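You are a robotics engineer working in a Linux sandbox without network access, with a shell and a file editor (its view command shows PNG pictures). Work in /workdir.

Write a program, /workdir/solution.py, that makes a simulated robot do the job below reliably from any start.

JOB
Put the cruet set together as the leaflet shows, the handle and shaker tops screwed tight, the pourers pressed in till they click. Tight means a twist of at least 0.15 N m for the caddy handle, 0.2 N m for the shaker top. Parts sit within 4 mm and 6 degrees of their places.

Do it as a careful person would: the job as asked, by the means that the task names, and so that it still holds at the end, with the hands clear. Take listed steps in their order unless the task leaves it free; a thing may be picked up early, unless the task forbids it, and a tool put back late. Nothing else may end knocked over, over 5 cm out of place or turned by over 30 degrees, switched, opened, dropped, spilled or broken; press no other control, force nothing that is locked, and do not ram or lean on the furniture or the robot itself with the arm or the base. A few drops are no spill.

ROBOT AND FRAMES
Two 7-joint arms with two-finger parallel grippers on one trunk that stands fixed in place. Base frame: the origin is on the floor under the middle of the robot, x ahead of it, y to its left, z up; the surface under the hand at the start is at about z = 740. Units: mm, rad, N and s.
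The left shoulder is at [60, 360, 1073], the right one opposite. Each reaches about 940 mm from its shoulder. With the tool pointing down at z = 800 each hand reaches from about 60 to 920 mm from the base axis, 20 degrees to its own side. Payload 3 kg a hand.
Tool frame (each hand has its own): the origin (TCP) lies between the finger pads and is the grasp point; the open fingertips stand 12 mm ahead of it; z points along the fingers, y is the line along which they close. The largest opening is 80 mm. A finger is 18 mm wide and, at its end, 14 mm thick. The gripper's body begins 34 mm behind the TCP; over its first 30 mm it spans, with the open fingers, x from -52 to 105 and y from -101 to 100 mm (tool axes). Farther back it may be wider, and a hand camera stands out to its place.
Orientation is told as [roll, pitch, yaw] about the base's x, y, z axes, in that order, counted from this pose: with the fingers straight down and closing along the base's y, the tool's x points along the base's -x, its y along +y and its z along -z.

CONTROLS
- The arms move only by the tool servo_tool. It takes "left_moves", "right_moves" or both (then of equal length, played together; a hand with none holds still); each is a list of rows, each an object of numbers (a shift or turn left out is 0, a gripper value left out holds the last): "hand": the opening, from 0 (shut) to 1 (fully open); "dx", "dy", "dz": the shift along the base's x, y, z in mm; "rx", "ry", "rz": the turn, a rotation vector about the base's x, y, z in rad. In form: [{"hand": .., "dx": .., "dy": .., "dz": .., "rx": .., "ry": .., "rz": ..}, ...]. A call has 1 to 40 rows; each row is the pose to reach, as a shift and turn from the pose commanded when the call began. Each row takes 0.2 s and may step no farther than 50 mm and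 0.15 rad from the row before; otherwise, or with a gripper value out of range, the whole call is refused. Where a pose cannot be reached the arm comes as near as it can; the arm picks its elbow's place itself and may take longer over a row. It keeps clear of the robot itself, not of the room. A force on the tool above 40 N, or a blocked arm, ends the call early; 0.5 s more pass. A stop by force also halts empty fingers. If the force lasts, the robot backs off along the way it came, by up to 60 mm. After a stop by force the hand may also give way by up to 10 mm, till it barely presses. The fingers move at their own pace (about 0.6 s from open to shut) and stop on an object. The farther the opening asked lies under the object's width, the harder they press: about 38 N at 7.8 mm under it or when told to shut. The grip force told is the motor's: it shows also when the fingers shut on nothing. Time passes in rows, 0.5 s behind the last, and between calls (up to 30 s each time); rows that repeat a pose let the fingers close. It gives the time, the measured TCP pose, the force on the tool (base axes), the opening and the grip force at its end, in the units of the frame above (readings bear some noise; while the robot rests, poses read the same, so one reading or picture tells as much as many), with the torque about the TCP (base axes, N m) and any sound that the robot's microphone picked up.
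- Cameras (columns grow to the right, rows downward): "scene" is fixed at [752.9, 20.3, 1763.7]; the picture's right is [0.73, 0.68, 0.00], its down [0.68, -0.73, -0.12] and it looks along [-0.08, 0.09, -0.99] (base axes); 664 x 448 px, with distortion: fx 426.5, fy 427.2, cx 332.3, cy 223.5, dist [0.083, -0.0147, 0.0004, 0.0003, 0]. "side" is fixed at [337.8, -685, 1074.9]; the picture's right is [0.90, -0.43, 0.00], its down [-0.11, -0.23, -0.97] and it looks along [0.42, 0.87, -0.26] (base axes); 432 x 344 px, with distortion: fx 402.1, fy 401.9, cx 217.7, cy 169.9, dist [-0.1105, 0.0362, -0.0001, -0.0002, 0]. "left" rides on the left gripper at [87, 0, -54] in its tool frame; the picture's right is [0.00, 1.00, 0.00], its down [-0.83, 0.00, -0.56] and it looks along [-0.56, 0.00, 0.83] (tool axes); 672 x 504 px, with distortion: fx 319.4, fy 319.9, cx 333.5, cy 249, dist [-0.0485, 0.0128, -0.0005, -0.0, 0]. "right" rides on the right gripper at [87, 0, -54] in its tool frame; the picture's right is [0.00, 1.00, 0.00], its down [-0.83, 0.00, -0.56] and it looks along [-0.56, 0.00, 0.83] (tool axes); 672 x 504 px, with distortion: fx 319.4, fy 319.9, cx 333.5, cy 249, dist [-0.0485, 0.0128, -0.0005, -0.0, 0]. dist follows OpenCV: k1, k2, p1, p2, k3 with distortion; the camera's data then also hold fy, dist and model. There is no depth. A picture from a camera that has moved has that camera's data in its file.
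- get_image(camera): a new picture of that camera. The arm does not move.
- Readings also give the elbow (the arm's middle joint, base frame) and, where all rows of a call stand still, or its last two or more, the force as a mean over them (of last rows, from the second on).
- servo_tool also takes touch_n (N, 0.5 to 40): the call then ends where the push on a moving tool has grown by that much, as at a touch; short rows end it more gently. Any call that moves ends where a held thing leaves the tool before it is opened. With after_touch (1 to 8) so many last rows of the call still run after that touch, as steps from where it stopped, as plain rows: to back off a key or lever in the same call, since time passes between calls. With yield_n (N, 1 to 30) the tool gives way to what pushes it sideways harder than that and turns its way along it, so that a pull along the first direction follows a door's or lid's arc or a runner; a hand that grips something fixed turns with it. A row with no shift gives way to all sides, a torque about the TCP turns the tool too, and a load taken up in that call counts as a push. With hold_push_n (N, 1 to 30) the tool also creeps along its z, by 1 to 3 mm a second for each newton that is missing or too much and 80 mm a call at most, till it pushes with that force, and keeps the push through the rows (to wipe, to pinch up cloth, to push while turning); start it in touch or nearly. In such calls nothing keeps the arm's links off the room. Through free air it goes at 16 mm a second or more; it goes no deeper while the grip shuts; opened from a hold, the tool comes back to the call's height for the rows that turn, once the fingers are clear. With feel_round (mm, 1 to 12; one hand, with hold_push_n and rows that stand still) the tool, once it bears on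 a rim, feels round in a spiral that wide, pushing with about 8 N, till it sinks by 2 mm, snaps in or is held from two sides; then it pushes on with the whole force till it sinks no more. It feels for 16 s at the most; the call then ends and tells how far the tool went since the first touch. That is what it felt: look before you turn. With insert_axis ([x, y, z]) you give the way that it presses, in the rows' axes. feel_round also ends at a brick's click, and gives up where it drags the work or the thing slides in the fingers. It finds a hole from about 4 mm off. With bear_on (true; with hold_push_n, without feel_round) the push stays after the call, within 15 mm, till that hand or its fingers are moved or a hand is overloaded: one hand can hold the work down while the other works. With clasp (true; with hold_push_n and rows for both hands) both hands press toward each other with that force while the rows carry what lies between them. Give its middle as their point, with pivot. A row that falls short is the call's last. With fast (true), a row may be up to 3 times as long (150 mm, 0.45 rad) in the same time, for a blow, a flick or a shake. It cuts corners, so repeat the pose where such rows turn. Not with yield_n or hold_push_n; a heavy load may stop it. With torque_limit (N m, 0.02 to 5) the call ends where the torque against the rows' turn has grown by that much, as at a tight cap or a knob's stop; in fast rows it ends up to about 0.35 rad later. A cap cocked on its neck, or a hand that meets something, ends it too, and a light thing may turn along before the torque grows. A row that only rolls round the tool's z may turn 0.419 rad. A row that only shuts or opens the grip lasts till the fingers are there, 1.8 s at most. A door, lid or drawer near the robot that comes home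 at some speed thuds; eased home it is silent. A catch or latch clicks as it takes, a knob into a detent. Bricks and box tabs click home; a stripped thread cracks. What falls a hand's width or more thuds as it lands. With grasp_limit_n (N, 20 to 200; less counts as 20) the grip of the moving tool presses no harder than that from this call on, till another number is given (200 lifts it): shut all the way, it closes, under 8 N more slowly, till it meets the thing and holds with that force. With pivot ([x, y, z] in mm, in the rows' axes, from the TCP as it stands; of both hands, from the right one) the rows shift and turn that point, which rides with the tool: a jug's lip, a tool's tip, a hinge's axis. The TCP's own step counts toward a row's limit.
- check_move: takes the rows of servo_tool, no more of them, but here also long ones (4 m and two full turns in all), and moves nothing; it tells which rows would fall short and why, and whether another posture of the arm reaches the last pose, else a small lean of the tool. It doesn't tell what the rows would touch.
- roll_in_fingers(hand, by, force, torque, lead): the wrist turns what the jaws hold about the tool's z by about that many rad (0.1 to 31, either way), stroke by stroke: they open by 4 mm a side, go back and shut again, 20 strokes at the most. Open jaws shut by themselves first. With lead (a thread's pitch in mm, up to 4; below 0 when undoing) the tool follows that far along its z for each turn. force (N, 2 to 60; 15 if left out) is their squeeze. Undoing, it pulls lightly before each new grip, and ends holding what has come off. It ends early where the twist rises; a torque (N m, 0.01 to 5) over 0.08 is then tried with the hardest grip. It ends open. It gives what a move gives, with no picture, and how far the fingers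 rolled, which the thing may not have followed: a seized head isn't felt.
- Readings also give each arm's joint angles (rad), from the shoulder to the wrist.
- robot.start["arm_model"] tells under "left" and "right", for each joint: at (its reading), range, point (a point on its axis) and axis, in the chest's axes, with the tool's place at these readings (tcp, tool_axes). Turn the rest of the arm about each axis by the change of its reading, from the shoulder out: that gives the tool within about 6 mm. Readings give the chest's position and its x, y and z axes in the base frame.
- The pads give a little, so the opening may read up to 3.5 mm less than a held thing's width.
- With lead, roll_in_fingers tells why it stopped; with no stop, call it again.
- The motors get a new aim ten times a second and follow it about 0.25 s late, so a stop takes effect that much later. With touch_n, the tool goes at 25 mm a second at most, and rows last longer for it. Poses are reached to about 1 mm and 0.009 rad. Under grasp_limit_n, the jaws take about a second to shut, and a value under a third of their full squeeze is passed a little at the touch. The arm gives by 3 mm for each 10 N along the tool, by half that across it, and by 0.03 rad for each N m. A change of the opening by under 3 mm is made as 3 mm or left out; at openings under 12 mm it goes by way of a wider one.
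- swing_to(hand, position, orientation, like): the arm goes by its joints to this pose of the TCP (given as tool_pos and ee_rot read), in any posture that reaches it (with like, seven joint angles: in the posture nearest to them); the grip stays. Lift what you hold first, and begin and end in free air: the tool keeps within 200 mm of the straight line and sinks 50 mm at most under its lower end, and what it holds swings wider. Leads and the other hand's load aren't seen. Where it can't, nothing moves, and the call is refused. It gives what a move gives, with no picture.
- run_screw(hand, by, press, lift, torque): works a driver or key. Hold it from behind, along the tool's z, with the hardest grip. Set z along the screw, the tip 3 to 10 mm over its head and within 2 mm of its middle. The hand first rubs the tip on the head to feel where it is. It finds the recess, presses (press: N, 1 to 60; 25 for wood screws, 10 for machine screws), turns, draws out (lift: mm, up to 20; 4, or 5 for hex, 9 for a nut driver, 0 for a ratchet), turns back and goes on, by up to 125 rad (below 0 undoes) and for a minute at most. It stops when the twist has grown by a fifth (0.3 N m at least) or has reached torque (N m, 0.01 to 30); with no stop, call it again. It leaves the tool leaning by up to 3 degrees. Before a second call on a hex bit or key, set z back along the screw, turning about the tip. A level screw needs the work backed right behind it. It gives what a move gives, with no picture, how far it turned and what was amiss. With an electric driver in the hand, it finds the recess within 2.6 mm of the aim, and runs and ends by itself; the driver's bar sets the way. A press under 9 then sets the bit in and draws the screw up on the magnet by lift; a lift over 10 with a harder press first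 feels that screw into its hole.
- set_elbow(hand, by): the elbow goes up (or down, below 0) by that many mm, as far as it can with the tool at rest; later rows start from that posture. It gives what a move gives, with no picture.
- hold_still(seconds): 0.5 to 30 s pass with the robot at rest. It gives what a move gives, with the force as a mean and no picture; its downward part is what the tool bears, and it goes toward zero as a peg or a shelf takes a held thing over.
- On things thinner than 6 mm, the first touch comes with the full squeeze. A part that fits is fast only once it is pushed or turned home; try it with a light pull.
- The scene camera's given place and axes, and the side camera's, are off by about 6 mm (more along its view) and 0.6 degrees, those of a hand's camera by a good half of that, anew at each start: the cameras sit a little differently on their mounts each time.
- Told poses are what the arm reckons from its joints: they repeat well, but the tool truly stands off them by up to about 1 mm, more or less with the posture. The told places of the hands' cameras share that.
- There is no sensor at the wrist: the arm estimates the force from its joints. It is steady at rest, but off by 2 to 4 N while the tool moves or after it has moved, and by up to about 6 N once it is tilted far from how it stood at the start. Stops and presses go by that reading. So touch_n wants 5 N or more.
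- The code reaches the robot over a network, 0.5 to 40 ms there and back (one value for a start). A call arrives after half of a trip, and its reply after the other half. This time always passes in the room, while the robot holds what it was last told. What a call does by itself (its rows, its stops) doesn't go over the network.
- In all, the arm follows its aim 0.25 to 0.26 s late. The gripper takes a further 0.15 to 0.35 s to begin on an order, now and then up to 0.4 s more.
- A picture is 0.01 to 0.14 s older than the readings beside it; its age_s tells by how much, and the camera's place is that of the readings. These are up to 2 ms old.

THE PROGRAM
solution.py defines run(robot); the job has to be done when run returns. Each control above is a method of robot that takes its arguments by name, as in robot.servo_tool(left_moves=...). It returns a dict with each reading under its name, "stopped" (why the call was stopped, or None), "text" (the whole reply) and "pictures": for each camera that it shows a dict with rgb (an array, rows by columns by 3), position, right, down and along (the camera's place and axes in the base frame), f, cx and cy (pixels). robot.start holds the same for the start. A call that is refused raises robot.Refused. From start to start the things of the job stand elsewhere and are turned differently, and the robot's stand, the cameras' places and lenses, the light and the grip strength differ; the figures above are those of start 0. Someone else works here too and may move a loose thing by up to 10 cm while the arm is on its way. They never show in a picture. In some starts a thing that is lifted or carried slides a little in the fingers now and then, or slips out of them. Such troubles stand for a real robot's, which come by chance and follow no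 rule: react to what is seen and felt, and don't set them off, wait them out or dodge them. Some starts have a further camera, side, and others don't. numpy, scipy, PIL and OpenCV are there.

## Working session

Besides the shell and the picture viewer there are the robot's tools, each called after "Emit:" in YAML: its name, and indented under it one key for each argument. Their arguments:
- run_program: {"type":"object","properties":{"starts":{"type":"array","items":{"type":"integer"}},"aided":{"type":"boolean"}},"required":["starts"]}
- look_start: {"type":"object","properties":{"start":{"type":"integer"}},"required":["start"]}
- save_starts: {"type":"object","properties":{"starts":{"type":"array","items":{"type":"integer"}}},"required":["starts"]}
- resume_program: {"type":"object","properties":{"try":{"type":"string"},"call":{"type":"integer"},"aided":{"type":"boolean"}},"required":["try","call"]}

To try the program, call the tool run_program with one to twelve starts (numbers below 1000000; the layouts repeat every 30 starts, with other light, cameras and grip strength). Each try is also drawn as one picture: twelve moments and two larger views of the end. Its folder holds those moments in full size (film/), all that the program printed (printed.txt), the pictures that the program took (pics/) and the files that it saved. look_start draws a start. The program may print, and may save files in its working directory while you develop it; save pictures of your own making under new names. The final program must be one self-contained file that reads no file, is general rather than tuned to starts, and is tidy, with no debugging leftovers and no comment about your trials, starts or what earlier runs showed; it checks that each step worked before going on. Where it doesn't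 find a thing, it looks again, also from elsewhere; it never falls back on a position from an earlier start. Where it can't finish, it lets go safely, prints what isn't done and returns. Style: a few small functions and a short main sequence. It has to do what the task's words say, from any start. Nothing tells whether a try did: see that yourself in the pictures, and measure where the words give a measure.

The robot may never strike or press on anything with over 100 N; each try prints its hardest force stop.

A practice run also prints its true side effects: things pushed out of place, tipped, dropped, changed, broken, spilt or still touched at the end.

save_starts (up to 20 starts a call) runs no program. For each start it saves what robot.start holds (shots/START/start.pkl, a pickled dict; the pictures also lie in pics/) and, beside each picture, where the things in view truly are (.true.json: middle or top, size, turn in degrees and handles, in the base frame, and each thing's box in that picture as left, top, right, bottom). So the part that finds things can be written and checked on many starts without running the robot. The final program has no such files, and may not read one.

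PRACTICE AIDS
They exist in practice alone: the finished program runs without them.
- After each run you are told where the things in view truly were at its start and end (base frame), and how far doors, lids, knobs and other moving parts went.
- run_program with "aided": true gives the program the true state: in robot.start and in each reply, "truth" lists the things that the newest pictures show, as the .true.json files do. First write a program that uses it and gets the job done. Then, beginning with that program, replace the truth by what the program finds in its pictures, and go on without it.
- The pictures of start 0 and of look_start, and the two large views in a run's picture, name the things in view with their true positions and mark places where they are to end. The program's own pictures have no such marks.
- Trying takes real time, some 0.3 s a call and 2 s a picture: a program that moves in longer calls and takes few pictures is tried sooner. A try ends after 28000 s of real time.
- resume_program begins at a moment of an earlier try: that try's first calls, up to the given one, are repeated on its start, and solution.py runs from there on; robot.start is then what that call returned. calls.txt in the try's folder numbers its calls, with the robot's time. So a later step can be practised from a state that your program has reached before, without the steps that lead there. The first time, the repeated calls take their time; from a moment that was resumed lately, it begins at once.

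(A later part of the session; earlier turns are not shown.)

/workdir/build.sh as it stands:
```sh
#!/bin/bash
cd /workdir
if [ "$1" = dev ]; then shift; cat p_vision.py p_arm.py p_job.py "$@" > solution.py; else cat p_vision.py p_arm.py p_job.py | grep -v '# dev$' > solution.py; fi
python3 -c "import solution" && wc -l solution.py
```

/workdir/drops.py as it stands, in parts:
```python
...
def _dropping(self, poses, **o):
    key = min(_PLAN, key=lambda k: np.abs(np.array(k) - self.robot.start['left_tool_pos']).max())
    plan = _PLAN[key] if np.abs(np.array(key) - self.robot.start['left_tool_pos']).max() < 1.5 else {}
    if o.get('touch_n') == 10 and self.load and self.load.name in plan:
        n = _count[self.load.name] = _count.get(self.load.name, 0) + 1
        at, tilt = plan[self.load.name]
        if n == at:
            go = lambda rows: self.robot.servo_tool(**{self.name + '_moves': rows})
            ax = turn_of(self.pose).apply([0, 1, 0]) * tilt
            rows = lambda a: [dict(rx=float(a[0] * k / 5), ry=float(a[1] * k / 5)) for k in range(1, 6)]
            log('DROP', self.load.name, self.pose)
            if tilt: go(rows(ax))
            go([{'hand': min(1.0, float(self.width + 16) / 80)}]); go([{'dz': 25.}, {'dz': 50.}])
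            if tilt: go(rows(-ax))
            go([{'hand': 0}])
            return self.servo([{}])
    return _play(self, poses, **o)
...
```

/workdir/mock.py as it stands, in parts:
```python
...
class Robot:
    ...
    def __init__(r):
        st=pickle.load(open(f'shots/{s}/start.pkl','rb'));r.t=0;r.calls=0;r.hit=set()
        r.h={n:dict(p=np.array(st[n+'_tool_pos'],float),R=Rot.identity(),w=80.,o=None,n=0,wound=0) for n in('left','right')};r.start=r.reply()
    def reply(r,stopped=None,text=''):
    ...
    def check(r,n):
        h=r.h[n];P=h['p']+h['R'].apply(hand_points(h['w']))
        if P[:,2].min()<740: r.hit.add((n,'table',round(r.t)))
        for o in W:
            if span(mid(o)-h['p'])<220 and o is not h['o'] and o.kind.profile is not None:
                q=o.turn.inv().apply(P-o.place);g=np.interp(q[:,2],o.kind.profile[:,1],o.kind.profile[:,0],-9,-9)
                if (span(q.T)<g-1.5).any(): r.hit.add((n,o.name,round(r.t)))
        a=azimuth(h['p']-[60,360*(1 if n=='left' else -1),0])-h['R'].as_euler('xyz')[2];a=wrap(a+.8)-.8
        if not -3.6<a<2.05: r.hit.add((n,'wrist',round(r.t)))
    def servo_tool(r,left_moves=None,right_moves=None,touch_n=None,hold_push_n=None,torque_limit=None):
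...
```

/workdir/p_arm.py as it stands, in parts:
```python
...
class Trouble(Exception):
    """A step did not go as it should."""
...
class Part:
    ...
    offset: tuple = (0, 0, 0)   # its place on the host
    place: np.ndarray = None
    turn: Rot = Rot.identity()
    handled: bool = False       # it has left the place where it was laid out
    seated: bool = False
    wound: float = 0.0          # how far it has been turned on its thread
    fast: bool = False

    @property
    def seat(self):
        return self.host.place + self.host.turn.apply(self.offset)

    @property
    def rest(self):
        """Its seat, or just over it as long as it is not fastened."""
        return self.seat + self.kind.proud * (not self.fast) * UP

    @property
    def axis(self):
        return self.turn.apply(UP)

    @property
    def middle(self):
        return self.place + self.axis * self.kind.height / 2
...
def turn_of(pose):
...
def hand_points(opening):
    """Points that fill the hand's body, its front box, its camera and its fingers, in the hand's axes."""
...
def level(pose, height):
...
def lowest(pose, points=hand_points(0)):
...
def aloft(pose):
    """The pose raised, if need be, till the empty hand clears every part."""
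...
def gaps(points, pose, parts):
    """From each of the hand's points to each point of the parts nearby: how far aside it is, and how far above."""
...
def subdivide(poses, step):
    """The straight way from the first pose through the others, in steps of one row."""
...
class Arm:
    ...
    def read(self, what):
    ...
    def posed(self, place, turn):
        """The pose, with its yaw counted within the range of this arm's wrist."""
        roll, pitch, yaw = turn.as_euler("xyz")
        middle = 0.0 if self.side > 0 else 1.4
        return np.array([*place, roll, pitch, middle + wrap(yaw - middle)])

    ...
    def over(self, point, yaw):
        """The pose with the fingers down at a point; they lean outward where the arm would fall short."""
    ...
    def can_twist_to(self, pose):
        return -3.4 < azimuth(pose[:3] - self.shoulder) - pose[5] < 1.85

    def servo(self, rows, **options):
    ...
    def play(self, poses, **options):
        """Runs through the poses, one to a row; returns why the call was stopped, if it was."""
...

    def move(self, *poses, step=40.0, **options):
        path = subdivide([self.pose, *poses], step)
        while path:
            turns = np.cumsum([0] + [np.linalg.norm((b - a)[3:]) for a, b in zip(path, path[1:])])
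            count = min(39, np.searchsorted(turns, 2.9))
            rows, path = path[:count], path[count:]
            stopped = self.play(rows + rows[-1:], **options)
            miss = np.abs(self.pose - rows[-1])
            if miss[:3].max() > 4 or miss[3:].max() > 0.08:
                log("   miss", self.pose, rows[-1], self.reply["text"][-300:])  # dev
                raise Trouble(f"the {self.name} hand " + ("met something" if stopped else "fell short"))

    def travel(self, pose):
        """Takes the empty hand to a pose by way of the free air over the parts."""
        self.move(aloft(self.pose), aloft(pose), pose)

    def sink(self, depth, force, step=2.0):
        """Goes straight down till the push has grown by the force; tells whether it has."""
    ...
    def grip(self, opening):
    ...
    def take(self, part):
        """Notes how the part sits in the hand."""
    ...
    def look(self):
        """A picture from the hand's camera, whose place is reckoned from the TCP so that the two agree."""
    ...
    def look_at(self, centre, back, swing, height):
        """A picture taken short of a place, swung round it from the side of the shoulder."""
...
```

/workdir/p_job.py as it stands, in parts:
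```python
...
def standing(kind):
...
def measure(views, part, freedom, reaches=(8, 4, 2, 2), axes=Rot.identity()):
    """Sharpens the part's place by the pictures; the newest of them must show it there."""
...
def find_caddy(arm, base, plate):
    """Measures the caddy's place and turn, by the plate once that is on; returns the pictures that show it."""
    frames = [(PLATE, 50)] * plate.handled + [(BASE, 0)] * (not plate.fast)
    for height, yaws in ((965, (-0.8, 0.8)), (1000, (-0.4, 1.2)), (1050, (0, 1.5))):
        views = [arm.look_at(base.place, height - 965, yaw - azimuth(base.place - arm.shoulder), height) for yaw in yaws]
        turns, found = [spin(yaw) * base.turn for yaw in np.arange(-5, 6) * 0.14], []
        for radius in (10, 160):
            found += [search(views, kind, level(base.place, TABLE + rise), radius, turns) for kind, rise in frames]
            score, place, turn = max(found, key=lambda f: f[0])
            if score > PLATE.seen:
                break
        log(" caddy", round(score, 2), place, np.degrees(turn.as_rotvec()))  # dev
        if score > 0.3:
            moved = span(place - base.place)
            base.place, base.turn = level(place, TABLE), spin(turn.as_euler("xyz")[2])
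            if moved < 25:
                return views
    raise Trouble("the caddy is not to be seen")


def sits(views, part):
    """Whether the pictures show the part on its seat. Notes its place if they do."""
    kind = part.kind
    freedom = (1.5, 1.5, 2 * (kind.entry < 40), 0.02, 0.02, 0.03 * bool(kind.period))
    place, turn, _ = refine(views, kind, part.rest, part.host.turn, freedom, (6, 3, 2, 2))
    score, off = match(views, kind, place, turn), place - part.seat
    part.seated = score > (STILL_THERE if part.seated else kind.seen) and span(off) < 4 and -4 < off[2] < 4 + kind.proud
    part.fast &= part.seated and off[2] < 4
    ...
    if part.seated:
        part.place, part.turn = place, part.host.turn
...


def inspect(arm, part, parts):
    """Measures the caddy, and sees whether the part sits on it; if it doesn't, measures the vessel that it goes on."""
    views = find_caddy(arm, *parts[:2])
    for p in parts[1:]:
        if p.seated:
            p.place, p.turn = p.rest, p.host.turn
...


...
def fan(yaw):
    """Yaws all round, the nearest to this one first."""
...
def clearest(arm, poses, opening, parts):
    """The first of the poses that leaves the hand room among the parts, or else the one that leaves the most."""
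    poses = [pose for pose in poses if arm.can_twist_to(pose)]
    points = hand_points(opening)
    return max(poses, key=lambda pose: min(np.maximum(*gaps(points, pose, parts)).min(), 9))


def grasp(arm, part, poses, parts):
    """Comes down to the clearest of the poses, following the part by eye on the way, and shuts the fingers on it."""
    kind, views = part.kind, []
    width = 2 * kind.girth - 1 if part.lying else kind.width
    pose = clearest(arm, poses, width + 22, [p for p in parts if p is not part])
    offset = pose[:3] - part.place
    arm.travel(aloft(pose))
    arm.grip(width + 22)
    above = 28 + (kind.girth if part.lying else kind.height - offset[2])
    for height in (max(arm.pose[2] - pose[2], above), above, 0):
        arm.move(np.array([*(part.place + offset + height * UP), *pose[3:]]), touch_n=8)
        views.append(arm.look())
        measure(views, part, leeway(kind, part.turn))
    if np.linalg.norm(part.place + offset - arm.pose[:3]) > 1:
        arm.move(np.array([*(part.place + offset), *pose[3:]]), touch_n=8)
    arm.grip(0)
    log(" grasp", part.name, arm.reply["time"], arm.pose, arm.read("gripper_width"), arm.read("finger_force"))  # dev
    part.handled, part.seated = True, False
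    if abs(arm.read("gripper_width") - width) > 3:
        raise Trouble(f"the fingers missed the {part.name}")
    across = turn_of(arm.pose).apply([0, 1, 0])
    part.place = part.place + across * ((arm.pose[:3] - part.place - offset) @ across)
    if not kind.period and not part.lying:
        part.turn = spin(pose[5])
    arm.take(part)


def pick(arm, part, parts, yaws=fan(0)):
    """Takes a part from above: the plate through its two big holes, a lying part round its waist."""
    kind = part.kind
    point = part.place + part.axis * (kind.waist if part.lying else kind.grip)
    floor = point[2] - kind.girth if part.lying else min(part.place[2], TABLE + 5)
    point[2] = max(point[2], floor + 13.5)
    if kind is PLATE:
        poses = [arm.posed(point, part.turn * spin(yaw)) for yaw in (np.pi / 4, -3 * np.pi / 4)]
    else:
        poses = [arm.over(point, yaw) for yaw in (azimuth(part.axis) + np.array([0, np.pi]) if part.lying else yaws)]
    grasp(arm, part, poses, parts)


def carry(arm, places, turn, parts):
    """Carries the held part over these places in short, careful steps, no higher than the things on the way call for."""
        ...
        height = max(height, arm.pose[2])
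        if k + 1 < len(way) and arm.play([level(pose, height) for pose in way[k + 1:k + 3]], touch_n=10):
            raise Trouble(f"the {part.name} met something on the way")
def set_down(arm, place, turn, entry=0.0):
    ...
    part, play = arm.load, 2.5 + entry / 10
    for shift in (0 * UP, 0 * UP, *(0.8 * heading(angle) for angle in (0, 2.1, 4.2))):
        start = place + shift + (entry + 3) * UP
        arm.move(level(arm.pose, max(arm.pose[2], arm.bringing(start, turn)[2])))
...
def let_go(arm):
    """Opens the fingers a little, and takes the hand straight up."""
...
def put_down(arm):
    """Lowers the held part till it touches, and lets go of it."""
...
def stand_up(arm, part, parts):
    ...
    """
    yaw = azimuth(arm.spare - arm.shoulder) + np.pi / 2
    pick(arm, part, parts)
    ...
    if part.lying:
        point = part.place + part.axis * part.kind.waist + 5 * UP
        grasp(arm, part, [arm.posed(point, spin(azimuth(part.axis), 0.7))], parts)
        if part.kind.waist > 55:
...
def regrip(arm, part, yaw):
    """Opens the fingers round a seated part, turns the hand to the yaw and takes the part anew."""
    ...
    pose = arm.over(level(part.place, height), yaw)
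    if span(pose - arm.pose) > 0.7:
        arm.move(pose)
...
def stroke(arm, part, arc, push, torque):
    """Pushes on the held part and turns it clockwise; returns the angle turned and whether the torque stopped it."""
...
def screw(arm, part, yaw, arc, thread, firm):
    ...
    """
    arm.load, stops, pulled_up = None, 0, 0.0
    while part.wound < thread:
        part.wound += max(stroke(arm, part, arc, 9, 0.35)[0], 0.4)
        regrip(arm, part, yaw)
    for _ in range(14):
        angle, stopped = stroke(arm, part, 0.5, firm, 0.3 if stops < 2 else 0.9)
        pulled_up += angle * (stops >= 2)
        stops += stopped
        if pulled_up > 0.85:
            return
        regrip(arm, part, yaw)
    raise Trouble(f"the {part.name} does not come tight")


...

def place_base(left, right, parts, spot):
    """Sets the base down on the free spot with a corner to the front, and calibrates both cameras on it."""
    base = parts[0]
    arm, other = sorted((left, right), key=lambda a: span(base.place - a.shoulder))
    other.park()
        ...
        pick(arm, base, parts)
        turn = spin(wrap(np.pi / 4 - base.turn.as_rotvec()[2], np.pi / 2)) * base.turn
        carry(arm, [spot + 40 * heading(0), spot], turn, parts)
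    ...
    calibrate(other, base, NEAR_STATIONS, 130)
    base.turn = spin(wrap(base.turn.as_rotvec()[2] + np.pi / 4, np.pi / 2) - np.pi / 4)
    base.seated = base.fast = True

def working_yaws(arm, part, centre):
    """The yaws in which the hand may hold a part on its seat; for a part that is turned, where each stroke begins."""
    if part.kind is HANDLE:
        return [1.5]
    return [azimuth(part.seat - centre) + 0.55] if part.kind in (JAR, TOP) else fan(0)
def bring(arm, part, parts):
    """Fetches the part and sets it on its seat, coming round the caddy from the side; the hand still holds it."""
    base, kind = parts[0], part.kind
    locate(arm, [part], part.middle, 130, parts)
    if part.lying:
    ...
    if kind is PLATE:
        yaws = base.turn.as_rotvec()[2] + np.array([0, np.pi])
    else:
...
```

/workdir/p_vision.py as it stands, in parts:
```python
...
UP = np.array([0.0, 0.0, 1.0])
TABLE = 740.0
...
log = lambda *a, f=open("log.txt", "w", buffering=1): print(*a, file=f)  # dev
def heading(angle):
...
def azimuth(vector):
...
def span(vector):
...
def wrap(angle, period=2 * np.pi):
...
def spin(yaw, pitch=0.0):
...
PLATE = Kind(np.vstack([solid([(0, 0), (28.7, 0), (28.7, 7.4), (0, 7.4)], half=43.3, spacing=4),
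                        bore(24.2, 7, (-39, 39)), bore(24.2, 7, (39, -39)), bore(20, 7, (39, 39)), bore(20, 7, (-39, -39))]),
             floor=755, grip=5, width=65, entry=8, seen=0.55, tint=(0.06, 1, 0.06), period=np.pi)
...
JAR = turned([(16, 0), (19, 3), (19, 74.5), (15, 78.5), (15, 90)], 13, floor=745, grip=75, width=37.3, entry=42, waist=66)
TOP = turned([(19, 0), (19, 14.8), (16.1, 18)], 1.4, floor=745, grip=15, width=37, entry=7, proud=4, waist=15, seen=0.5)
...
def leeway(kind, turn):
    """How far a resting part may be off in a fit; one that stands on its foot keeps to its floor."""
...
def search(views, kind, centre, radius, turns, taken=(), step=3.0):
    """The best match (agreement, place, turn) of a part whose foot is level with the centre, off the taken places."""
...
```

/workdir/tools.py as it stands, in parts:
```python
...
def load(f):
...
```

```bash
cd /workdir; mkdir -p old; cp p_vision.py p_arm.py p_job.py old/; python3 - <<'E'
import re
def sub(f,a,b):
    s=open(f).read();assert s.count(a)==1,(f,a,s.count(a));open(f,'w').write(s.replace(a,b))
A,J='p_arm.py','p_job.py'
sub(A,'''    @property
    def lying(self):
        return self.axis[2] < 0.7
''','''    @property
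    def lying(self):
        return self.axis[2] < 0.7

    @property
    def grip_point(self):
        return self.place + self.axis * (self.kind.waist if self.lying else self.kind.grip)
''')
sub(A,'''        middle = 0.0 if self.side > 0 else 1.4
        return np.array([*place, roll, pitch, middle + wrap(yaw - middle)])''','''        return np.array([*place, roll, pitch, wrap(yaw + 1.3 * self.side) - 1.3 * self.side])''')
sub(A,'''        return -3.4 < azimuth(pose[:3] - self.shoulder) - pose[5] < 1.85''','''        return -3.4 < self.side * (pose[5] - azimuth(pose[:3] - self.shoulder)) < 1.8''')
s=open(A).read()
a=s.index('    def move(self');b=s.index('    def travel(')
s=s[:a]+'''    def move(self, *poses, slack=4.0, **options):
        """Goes straight through the poses, making good a miss once; tells whether a touch stopped it near the last."""
        path, stopped, may_miss = subdivide([self.pose, *poses], 40), None, True
        while path:
            turns = np.cumsum([0] + [np.linalg.norm((b - a)[3:]) for a, b in zip(path, path[1:])])
            count = min(39, np.searchsorted(turns, 2.9))
            rows, path = path[:count], path[count:]
            stopped = self.play(rows + rows[-1:], **options)
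            miss = np.abs(self.pose - rows[-1])
            if miss[:3].max() > (slack if stopped else 4) or miss[3:].max() > 0.08:
                log("   miss", self.pose, rows[-1], [l for l in self.reply["text"].split("\\n") if "reach" in l or "joint an" in l and self.name in l])  # dev
                if stopped or not may_miss:
                    raise Trouble(f"the {self.name} hand " + ("met something" if stopped else "fell short"))
                path, may_miss = subdivide([self.pose, rows[-1]], 40) + path, False
        return bool(stopped)

'''+s[b:]
open(A,'w').write(s)

sub(J,'''    for height, yaws in ((965, (-0.8, 0.8)), (1000, (-0.4, 1.2)), (1050, (0, 1.5))):
        views = [arm.look_at(base.place, height - 965, yaw - azimuth(base.place - arm.shoulder), height) for yaw in yaws]
        turns, found = [spin(yaw) * base.turn for yaw in np.arange(-5, 6) * 0.14], []
        for radius in (10, 160):
            found += [search(views, kind, level(base.place, TABLE + rise), radius, turns) for kind, rise in frames]
''','''    for height, swings in ((965, (1.4, -0.2)), (1000, (1.0, -0.6)), (1050, (0.6, -0.9))):
        views, found = [arm.look_at(base.place, height - 965, swing * arm.side, height) for swing in swings], []
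        for radius in (10, 160):
            found += [search(views, kind, level(base.place, TABLE + rise), radius, [t * base.turn for t in standing(kind)])
                      for kind, rise in frames]
''')
sub(J,'''    freedom = (1.5, 1.5, 2 * (kind.entry < 40), 0.02, 0.02, 0.03 * bool(kind.period))''',
'''    freedom = (1.5, 1.5, 2 * (kind.entry < 40), 0, 0, 0.03 * bool(kind.period))''')
s=open(J).read()
a=s.index('def grasp(');b=s.index('def carry(')
s=s[:a]+'''def grasp(arm, part, poses, parts):
    """Comes down to the clearest of the poses, following the part by eye on the way, and shuts the fingers on it."""
    kind, views = part.kind, []
    width = 2 * kind.girth - 1 if part.lying else kind.width
    floor = max(part.grip_point[2] - kind.girth, TABLE) if part.lying else min(part.place[2], TABLE + 5)
    poses = [level(pose, pose[2] + max(floor + 2.5 - lowest(pose), 0)) for pose in poses]
    pose = clearest(arm, poses, width + 22, [p for p in parts if p is not part])
    arm.travel(aloft(pose))
    arm.grip(width + 22)
    above = 28 + (kind.girth if part.lying else kind.height - kind.grip)
    for rises in ([max(arm.pose[2] - pose[2], above)], [above], [12, 9, 6, 4, 2, 0]):
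        if arm.move(*(level(pose, pose[2] + rise) for rise in rises), slack=8, touch_n=8):
            pose[2] = max(pose[2], arm.pose[2] - rises[-1]) + 1.5
        views.append(arm.look())
        measure(views, part, leeway(kind, part.turn))
        pose[:2] = part.grip_point[:2]
    if np.linalg.norm((pose - arm.pose)[:3]) > 1:
        arm.move(pose, touch_n=8)
    arm.grip(0)
    log(" grasp", part.name, arm.reply["time"], arm.pose, arm.read("gripper_width"), arm.read("finger_force"))  # dev
    part.handled, part.seated = True, False
    if abs(arm.read("gripper_width") - width) > 3:
        raise Trouble(f"the fingers missed the {part.name}")
    across = turn_of(arm.pose).apply([0, 1, 0])
    part.place = part.place + across * ((arm.pose[:3] - part.grip_point) @ across)
    if not kind.period and not part.lying:
        part.turn = spin(pose[5])
    arm.take(part)


def pick(arm, part, parts, yaws=fan(0)):
    """Takes a part from above: the plate through its two big holes, a lying part round its waist."""
    if part.kind is PLATE:
        poses = [arm.posed(part.grip_point, part.turn * spin(yaw)) for yaw in (np.pi / 4, -3 * np.pi / 4)]
    else:
        yaws = azimuth(part.axis) + np.array([0, np.pi]) if part.lying else yaws
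        poses = [arm.over(part.grip_point, yaw) for yaw in yaws]
    grasp(arm, part, poses, parts)


'''+s[b:]
open(J,'w').write(s)
sub(J,'''    poses = [pose for pose in poses if arm.can_twist_to(pose)]
    points = hand_points(opening)
    return max(poses, key=lambda pose: min(np.maximum(*gaps(points, pose, parts)).min(), 9))''',
'''    points = hand_points(opening)
    return max(poses, key=lambda pose: (arm.can_twist_to(pose), min(np.maximum(*gaps(points, pose, parts)).min(), 9)))''')
sub(J,'''        if k + 1 < len(way) and arm.play([level(pose, height) for pose in way[k + 1:k + 3]], touch_n=10):''',
'''        if arm.move(*(level(pose, height) for pose in way[k + 1:k + 3]), touch_n=10):''')
sub(J,'''    for shift in (0 * UP, 0 * UP, *(0.8 * heading(angle) for angle in (0, 2.1, 4.2))):
        start = place + shift + (entry + 3) * UP''','''    for attempt in range(9):
        start = place + 0.55 * np.sqrt(attempt) * heading(2.4 * attempt) + (entry + 3) * UP''')
sub(J,'''    yaw = azimuth(arm.spare - arm.shoulder) + np.pi / 2''','''    yaw = azimuth(arm.spare - arm.shoulder) + arm.side * np.pi / 2''')
sub(J,'''        point = part.place + part.axis * part.kind.waist + 5 * UP
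        grasp(arm, part, [arm.posed(point, spin(azimuth(part.axis), 0.7))], parts)''','''        grasp(arm, part, [arm.posed(part.grip_point + 5 * UP, spin(azimuth(part.axis), 0.7))], parts)''')
sub(J,'''    if span(pose - arm.pose) > 0.7:''','''    if span(pose - arm.pose) > 0.7 or abs(pose[2] - arm.pose[2]) > 2:''')
s=open(J).read()
a=s.index('    arm.load, stops, pulled_up');b=s.index('    raise Trouble(f"the {part.name} does not come tight")')
s=s[:a]+'''    arm.load, stops, pulled_up = None, 0, 0.0
    for _ in range(32):
        if part.wound < thread:
            angle, stopped = stroke(arm, part, min(arc, thread - part.wound + 0.2), 9, 0.35)
            part.wound += max(angle, 0.4 * stopped)
        else:
            angle, stopped = stroke(arm, part, 0.5, firm, 0.3 if stops < 2 else 0.9)
            pulled_up += angle * (stops >= 2)
            stops += stopped
        if pulled_up > 0.85:
            return
        regrip(arm, part, yaw)
'''+s[b:]
open(J,'w').write(s)
sub(J,'''        turn = spin(wrap(np.pi / 4 - base.turn.as_rotvec()[2], np.pi / 2)) * base.turn''','''        turn = spin(wrap(yaw - base.turn.as_rotvec()[2], np.pi / 2)) * base.turn''')
sub(J,'''    base = parts[0]
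    arm, other = sorted''','''    base, yaw = parts[0], facing(right, spot) + 0.1
    arm, other = sorted''')
sub(J,'''    base.turn = spin(wrap(base.turn.as_rotvec()[2] + np.pi / 4, np.pi / 2) - np.pi / 4)''','''    base.turn = spin(yaw + wrap(base.turn.as_rotvec()[2] - yaw, np.pi / 2))''')
sub(J,'''def place_base(''','''def facing(arm, place):
    """The caddy's yaw at which this arm's wrist has the range to turn both shaker tops."""
    return azimuth(place - arm.shoulder) - 1.55


def place_base(''')
sub(J,'''def working_yaws(''','''def turn_caddy(arm, parts):
    """Lifts the caddy by its handle and turns it back, if it has swung too far."""
    base, handle = parts[0], parts[2]
    swing = wrap(facing(arm, base.place) - base.turn.as_rotvec()[2])
    if abs(swing) > 0.45:
        pick(arm, handle, parts, fan(1.4 - swing / 2))
        arm.load, handle.seated = None, True
        arm.move(arm.pose + (0, 0, 10, 0, 0, 0), arm.pose + (0, 0, 10, 0, 0, swing))
        put_down(arm)
        base.turn = spin(swing) * base.turn
        inspect(arm, handle, parts)


def working_yaws(''')
sub(J,'''        return [1.5]''','''        return [azimuth(part.seat - arm.shoulder) + 1.4]''')
sub(J,'''        yaws = base.turn.as_rotvec()[2] + np.array([0, np.pi])''','''        own = part.turn.as_euler("xyz")[2]
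        yaws = own + wrap(base.turn.as_rotvec()[2] - own, np.pi) + np.array([0, np.pi])''')
sub(J,'''    inspect(arm, part, parts)
    if not part.host.fast:''','''    inspect(arm, part, parts)
    if kind in (JAR, TOP):
        turn_caddy(arm, parts)
        inspect(arm, part, parts)
    if not part.host.fast:''')
sub(J,'firm=25','firm=22')
sub('mock.py',"a=azimuth(h['p']-[60,360*(1 if n=='left' else -1),0])-h['R'].as_euler('xyz')[2];a=wrap(a+.8)-.8","sd=1 if n=='left' else -1;a=sd*(h['R'].as_euler('xyz')[2]-azimuth(h['p']-[60,360*sd,0]));a=wrap(a+.8)-.8")
E
sed -n '/^def turn_caddy/,/^def working/p;/^def fit/,/^def run/p' p_job.py
```

```text
def turn_caddy(arm, parts):
    """Lifts the caddy by its handle and turns it back, if it has swung too far."""
    base, handle = parts[0], parts[2]
    swing = wrap(facing(arm, base.place) - base.turn.as_rotvec()[2])
    if abs(swing) > 0.45:
        pick(arm, handle, parts, fan(1.4 - swing / 2))
        arm.load, handle.seated = None, True
        arm.move(arm.pose + (0, 0, 10, 0, 0, 0), arm.pose + (0, 0, 10, 0, 0, swing))
        put_down(arm)
        base.turn = spin(swing) * base.turn
        inspect(arm, handle, parts)


def working_yaws(arm, part, centre):
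def fit(left, right, part, parts):
    """Brings the part to its seat if it is not there, fastens it, and sees that it sits."""
    kind = part.kind
    arm, other = (left, right) if kind in (PLATE, HANDLE, POURER) else (right, left)
    other.park()
    log("=====", part.name, arm.reply["time"])  # dev
    inspect(arm, part, parts)
    if kind in (JAR, TOP):
        turn_caddy(arm, parts)
        inspect(arm, part, parts)
    if not part.host.fast:
        raise Trouble(f"the {part.host.name} has left its place")
    if not part.seated:
        bring(arm, part, parts)
    yaws = working_yaws(arm, part, parts[0].place)
    if kind.proud and (not arm.load or abs(arm.pose[4]) > 0.6):
        let_go(arm)
        pick(arm, part, parts, yaws)
    if kind is HANDLE:
        screw(arm, part, yaws[0], arc=3.0, thread=6.1 * 2 * np.pi, firm=12)
    elif kind is TOP:
        screw(arm, part, yaws[0], arc=1.1, thread=1.5 * 2 * np.pi, firm=22)
    elif kind is POURER:
        press(arm, part)
    let_go(arm)
    part.seated = part.fast = True
    inspect(arm, part, parts)
    if not part.fast:
        raise Trouble(f"the {part.name} does not sit in its place")


def run(robot):
```

```bash
cd /workdir; python3 - <<'E'
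J='p_job.py';s=open(J).read()
a=s.index('def turn_caddy(');b=s.index('def working_yaws(')
s=s[:a]+'''def turn_caddy(arm, swing, parts):
    """Lifts the caddy by its handle, turns it and sets it down again."""
    base, handle = parts[0], parts[2]
    pick(arm, handle, parts, fan(1.4 - swing / 2))
    arm.load, handle.seated = None, True
    arm.move(arm.pose + (0, 0, 10, 0, 0, 0), arm.pose + (0, 0, 10, 0, 0, swing))
    arm.sink(16, 6)
    let_go(arm)
    base.turn = spin(swing) * base.turn


'''+s[b:]
s=s.replace('''    if kind in (JAR, TOP):
        turn_caddy(arm, parts)
''','''    swing = wrap(facing(right, base.place) - base.turn.as_rotvec()[2])
    if kind in (JAR, TOP) and abs(swing) > 0.45:
        turn_caddy(arm, swing, parts)
''').replace('''    kind = part.kind
    arm, other = (left, right) if''','''    base, kind = parts[0], part.kind
    arm, other = (left, right) if''').replace("yaws = working_yaws(arm, part, parts[0].place)","yaws = working_yaws(arm, part, base.place)")
open(J,'w').write(s)
E
./build.sh dev hooks.py; (for s in 0 3 7 11 17 24; do python3 mock.py $s & done; wait) 2>&1 | cut -c1-400;  (python3 mock.py 16 "caddy handle=lie" "pourer=lie" & python3 mock.py 17 "gallery plate=stand" "shaker jar=lie" & python3 mock.py 18 "shaker top=stand" "oil bottle=lie" & python3 mock.py 19 "shaker top=lie" "vinegar bottle=catch" & wait) 2>&1 | cut -c1-400
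```

```text
1007 solution.py
The cruet set is assembled.
time 1255.7198963277938 calls 598 hits []
[('caddy ', 0, 0, 0), ('galler', 0, 0, 50), ('oil bo', -11, 54, 16), ('vinega', 11, -54, 16), ('shaker', 54, 11, 16), ('shaker', -54, -11, 16), ('caddy ', 0, 0, 58), ('pourer', 11, -54, 125), ('pourer', -11, 54, 125), ('shaker', 54, 11, 95), ('shaker', -54, -11, 95)]
The cruet set is assembled.
time 1258.9855579043924 calls 602 hits []
[('caddy ', 0, 0, 0), ('galler', 0, 0, 50), ('oil bo', -12, 54, 16), ('vinega', 12, -54, 16), ('shaker', 54, 12, 16), ('shaker', -54, -12, 16), ('caddy ', 0, 0, 58), ('pourer', 12, -54, 125), ('pourer', -12, 54, 125), ('shaker', 54, 12, 95), ('shaker', -54, -12, 95)]
The cruet set is assembled.
time 1270.8420928283042 calls 607 hits []
[('caddy ', 0, 0, 0), ('galler', 0, 0, 50), ('oil bo', -12, 54, 16), ('vinega', 12, -54, 16), ('shaker', 54, 12, 16), ('shaker', -54, -12, 16), ('caddy ', 0, 0, 58), ('pourer', 12, -54, 125), ('pourer', -12, 54, 125), ('shaker', 54, 12, 95), ('shaker', -54, -12, 95)]
The cruet set is assembled.
time 1245.2624974059045 calls 594 hits []
[('caddy ', 0, 0, 0), ('galler', 0, 0, 50), ('oil bo', -10, 54, 16), ('vinega', 10, -54, 16), ('shaker', 54, 10, 16), ('shaker', -54, -10, 16), ('caddy ', 0, 0, 58), ('pourer', 10, -54, 125), ('pourer', -10, 54, 125), ('shaker', 54, 10, 95), ('shaker', -54, -10, 95)]
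The cruet set is assembled.
time 1268.9628550312736 calls 603 hits []
[('caddy ', 0, 0, 0), ('galler', 0, 0, 50), ('oil bo', -9, 54, 16), ('vinega', 9, -54, 16), ('shaker', 54, 9, 16), ('shaker', -54, -9, 16), ('caddy ', 0, 0, 58), ('pourer', 9, -54, 125), ('pourer', -9, 54, 125), ('shaker', 54, 9, 95), ('shaker', -54, -9, 95)]
The cruet set is assembled.
time 1251.0470452886339 calls 597 hits []
[('caddy ', 0, 0, 0), ('galler', 0, 0, 50), ('oil bo', 2, 55, 16), ('vinega', -2, -55, 16), ('shaker', 55, -2, 16), ('shaker', -55, 2, 16), ('caddy ', 0, 0, 58), ('pourer', -2, -55, 125), ('pourer', 2, 55, 125), ('shaker', 55, -2, 95), ('shaker', -55, 2, 95)]
DROP shaker top stand
Trouble: the top of the first jar slipped in the fingers
DROP oil bottle lie
Trouble: the oil bottle slipped in the fingers
The cruet set is assembled.
time 1420.7956319540394 calls 680 hits []
[('caddy ', 0, 0, 0), ('galler', 0, 0, 50), ('oil bo', -19, 52, 16), ('vinega', 19, -52, 16), ('shaker', 52, 19, 16), ('shaker', -52, -19, 16), ('caddy ', 0, 0, 58), ('pourer', 19, -52, 125), ('pourer', -19, 52, 125), ('shaker', 52, 19, 95), ('shaker', -52, -19, 95)]
DROP gallery plate stand
Trouble: the gallery plate slipped in the fingers
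DROP shaker jar lie
Trouble: the first jar slipped in the fingers
The cruet set is assembled.
time 1415.5689346083398 calls 680 hits []
[('caddy ', 0, 0, 0), ('galler', 0, 0, 50), ('oil bo', -12, 54, 16), ('vinega', 12, -54, 16), ('shaker', 54, 12, 16), ('shaker', -54, -12, 16), ('caddy ', 0, 0, 58), ('pourer', 12, -54, 125), ('pourer', -12, 54, 125), ('shaker', 54, 12, 95), ('shaker', -54, -12, 95)]
DROP shaker top lie
Trouble: the top of the first jar slipped in the fingers
DROP vinegar bottle catch
Trouble: the vinegar bottle slipped in the fingers
The cruet set is assembled.
time 1411.5649961535798 calls 679 hits [('right', 'shaker top', 648)]
[('caddy ', 0, 0, 0), ('galler', 0, 0, 50), ('oil bo', -6, 55, 16), ('vinega', 6, -55, 16), ('shaker', 55, 6, 16), ('shaker', -55, -6, 16), ('caddy ', 0, 0, 58), ('pourer', 6, -55, 125), ('pourer', -6, 55, 125), ('shaker', 55, 6, 95), ('shaker', -55, -6, 95)]
DROP caddy handle lie
Trouble: the handle slipped in the fingers
DROP pourer lie
Trouble: the pourer of the oil bottle slipped in the fingers
The cruet set is assembled.
time 1476.5137034304892 calls 709 hits []
[('caddy ', 0, 0, 0), ('galler', 0, 0, 50), ('oil bo', -5, 55, 16), ('vinega', 5, -55, 16), ('shaker', 55, 5, 16), ('shaker', -55, -5, 16), ('caddy ', 0, 0, 58), ('pourer', 5, -55, 125), ('pourer', -5, 55, 125), ('shaker', 55, 5, 95), ('shaker', -55, -5, 95)]
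```

```bash
cd /workdir; cat > mkdrops.py <<'E'
import pickle,sys
PLAN=eval(sys.argv[1])
D={}
for s,p in PLAN.items():
    st=pickle.load(open(f'shots/{s}/start.pkl','rb'));D[tuple(int(round(v)) for v in st['left_tool_pos'])]=p
open('drops.py','w').write('''
_PLAN = %r
_play, _count, _plan, _run, _press, _facing, _place = Arm.play, {}, {}, run, press, facing, place_base
def run(robot):
    key = min(_PLAN, key=lambda k: np.abs(np.array(k) - robot.start['left_tool_pos']).max())
    if np.abs(np.array(key) - robot.start['left_tool_pos']).max() < 1.5: _plan.update(_PLAN[key])
    _run(robot)
def place_base(*a):
    global facing
    facing = lambda *a: _facing(*a) + _plan.get('spin', 0)
    try: _place(*a)
    finally: facing = _facing
def press(arm, part):
    sink, n = arm.sink, [0]
    def weak(*a, **k):
        n[0] += 1
        return sink(*a, **k) if n[0] > 2 else False
    if _plan.get('shoulder'): arm.sink = weak
    try: _press(arm, part)
    finally: arm.sink = sink
def _dropping(self, poses, **o):
    if o.get('touch_n') == 10 and self.load and self.load.name in _plan:
        n = _count[self.load.name] = _count.get(self.load.name, 0) + 1
        at, tilt = _plan[self.load.name]
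        if n == at or at < 0 and span(self.load.place - self.load.rest) < -at:
            del _plan[self.load.name]
            go = lambda rows: self.robot.servo_tool(**{self.name + '_moves': rows})
            ax = turn_of(self.pose).apply([0, 1, 0]) * tilt
            rows = lambda a: [dict(rx=float(a[0] * k / 5), ry=float(a[1] * k / 5)) for k in range(1, 6)]
            log('DROP', self.load.name, self.pose)
            if tilt: go(rows(ax))
            go([{'hand': min(1.0, float(self.width + 16) / 80)}]); go([{'dz': 25.}, {'dz': 50.}])
            if tilt: go(rows(-ax))
            go([{'hand': 0}])
            return self.servo([{}])
    return _play(self, poses, **o)
Arm.play = _dropping
''' % D)
E
python3 mkdrops.py "{16:{'handle':(9,0.4),'pourer of the oil bottle':(9,0.5)},17:{'gallery plate':(7,0),'first jar':(8,-0.6)},18:{'top of the first jar':(6,0),'oil bottle':(11,0.55)},19:{'base':(3,0),'vinegar bottle':(4,-0.55),'pourer of the vinegar bottle':(4,0)},20:{'first jar':(-45,0),'pourer of the oil bottle':(-60,0)},21:{'top of the second jar':(-40,0),'vinegar bottle':(-60,0)},22:{'handle':(-45,0),'oil bottle':(-30,0)},23:{'gallery plate':(-90,0),'top of the first jar':(-70,0)},24:{'spin':-0.7,'shoulder':1}}" && ./build.sh dev hooks.py drops.py && python3 - <<'E'
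import subprocess
s=open('/workdir/mock.py').read()
print(subprocess.run('python3 mock.py 24',shell=True,capture_output=True,text=True,cwd='/workdir'))
E
```

```text
1044 solution.py
CompletedProcess(args='python3 mock.py 24', returncode=0, stdout="Trouble: the pourer of the oil bottle does not click\nTrouble: the pourer of the oil bottle does not click\nTrouble: the pourer of the oil bottle does not click\nTrouble: the pourer of the oil bottle does not click\nTrouble: the pourer of the oil bottle does not click\nTrouble: the pourer of the oil bottle does not click\nTrouble: the pourer of the oil bottle does not click\nTrouble: the pourer of the oil bottle does not click\nTrouble: the pourer of the oil bottle does not click\nTrouble: the pourer of the oil bottle does not click\nTrouble: the pourer of the oil bottle does not click\nTrouble: the pourer of the oil bottle does not click\nNot done: pourer of the oil bottle, pourer of the vinegar bottle\ntime 1792.1753652268694 calls 835 hits [('left', 'pourer', 1271), ('left', 'pourer', 1272), ('left', 'pourer', 1273), ('left', 'oil bottle', 1274), ('left', 'pourer', 1274), ('left', 'oil bottle', 1275), ('left', 'pourer', 1275), ('left', 'pourer', 1276), ('left', 'oil bottle', 1276), ('left', 'pourer', 1282), ('left', 'pourer', 1283), ('left', 'pourer', 1284)]\n[('caddy ', 0, 0, 0), ('galler', 0, 0, 50), ('oil bo', 37, 41, 16), ('vinega', -37, -41, 16), ('shaker', 41, -37, 16), ('shaker', -41, 37, 16), ('caddy ', 0, 0, 64), ('pourer', 335, 282, 7), ('pourer', 37, 41, 125), ('shaker', 41, -37, 95), ('shaker', -41, 37, 95)]\n", stderr='')
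```

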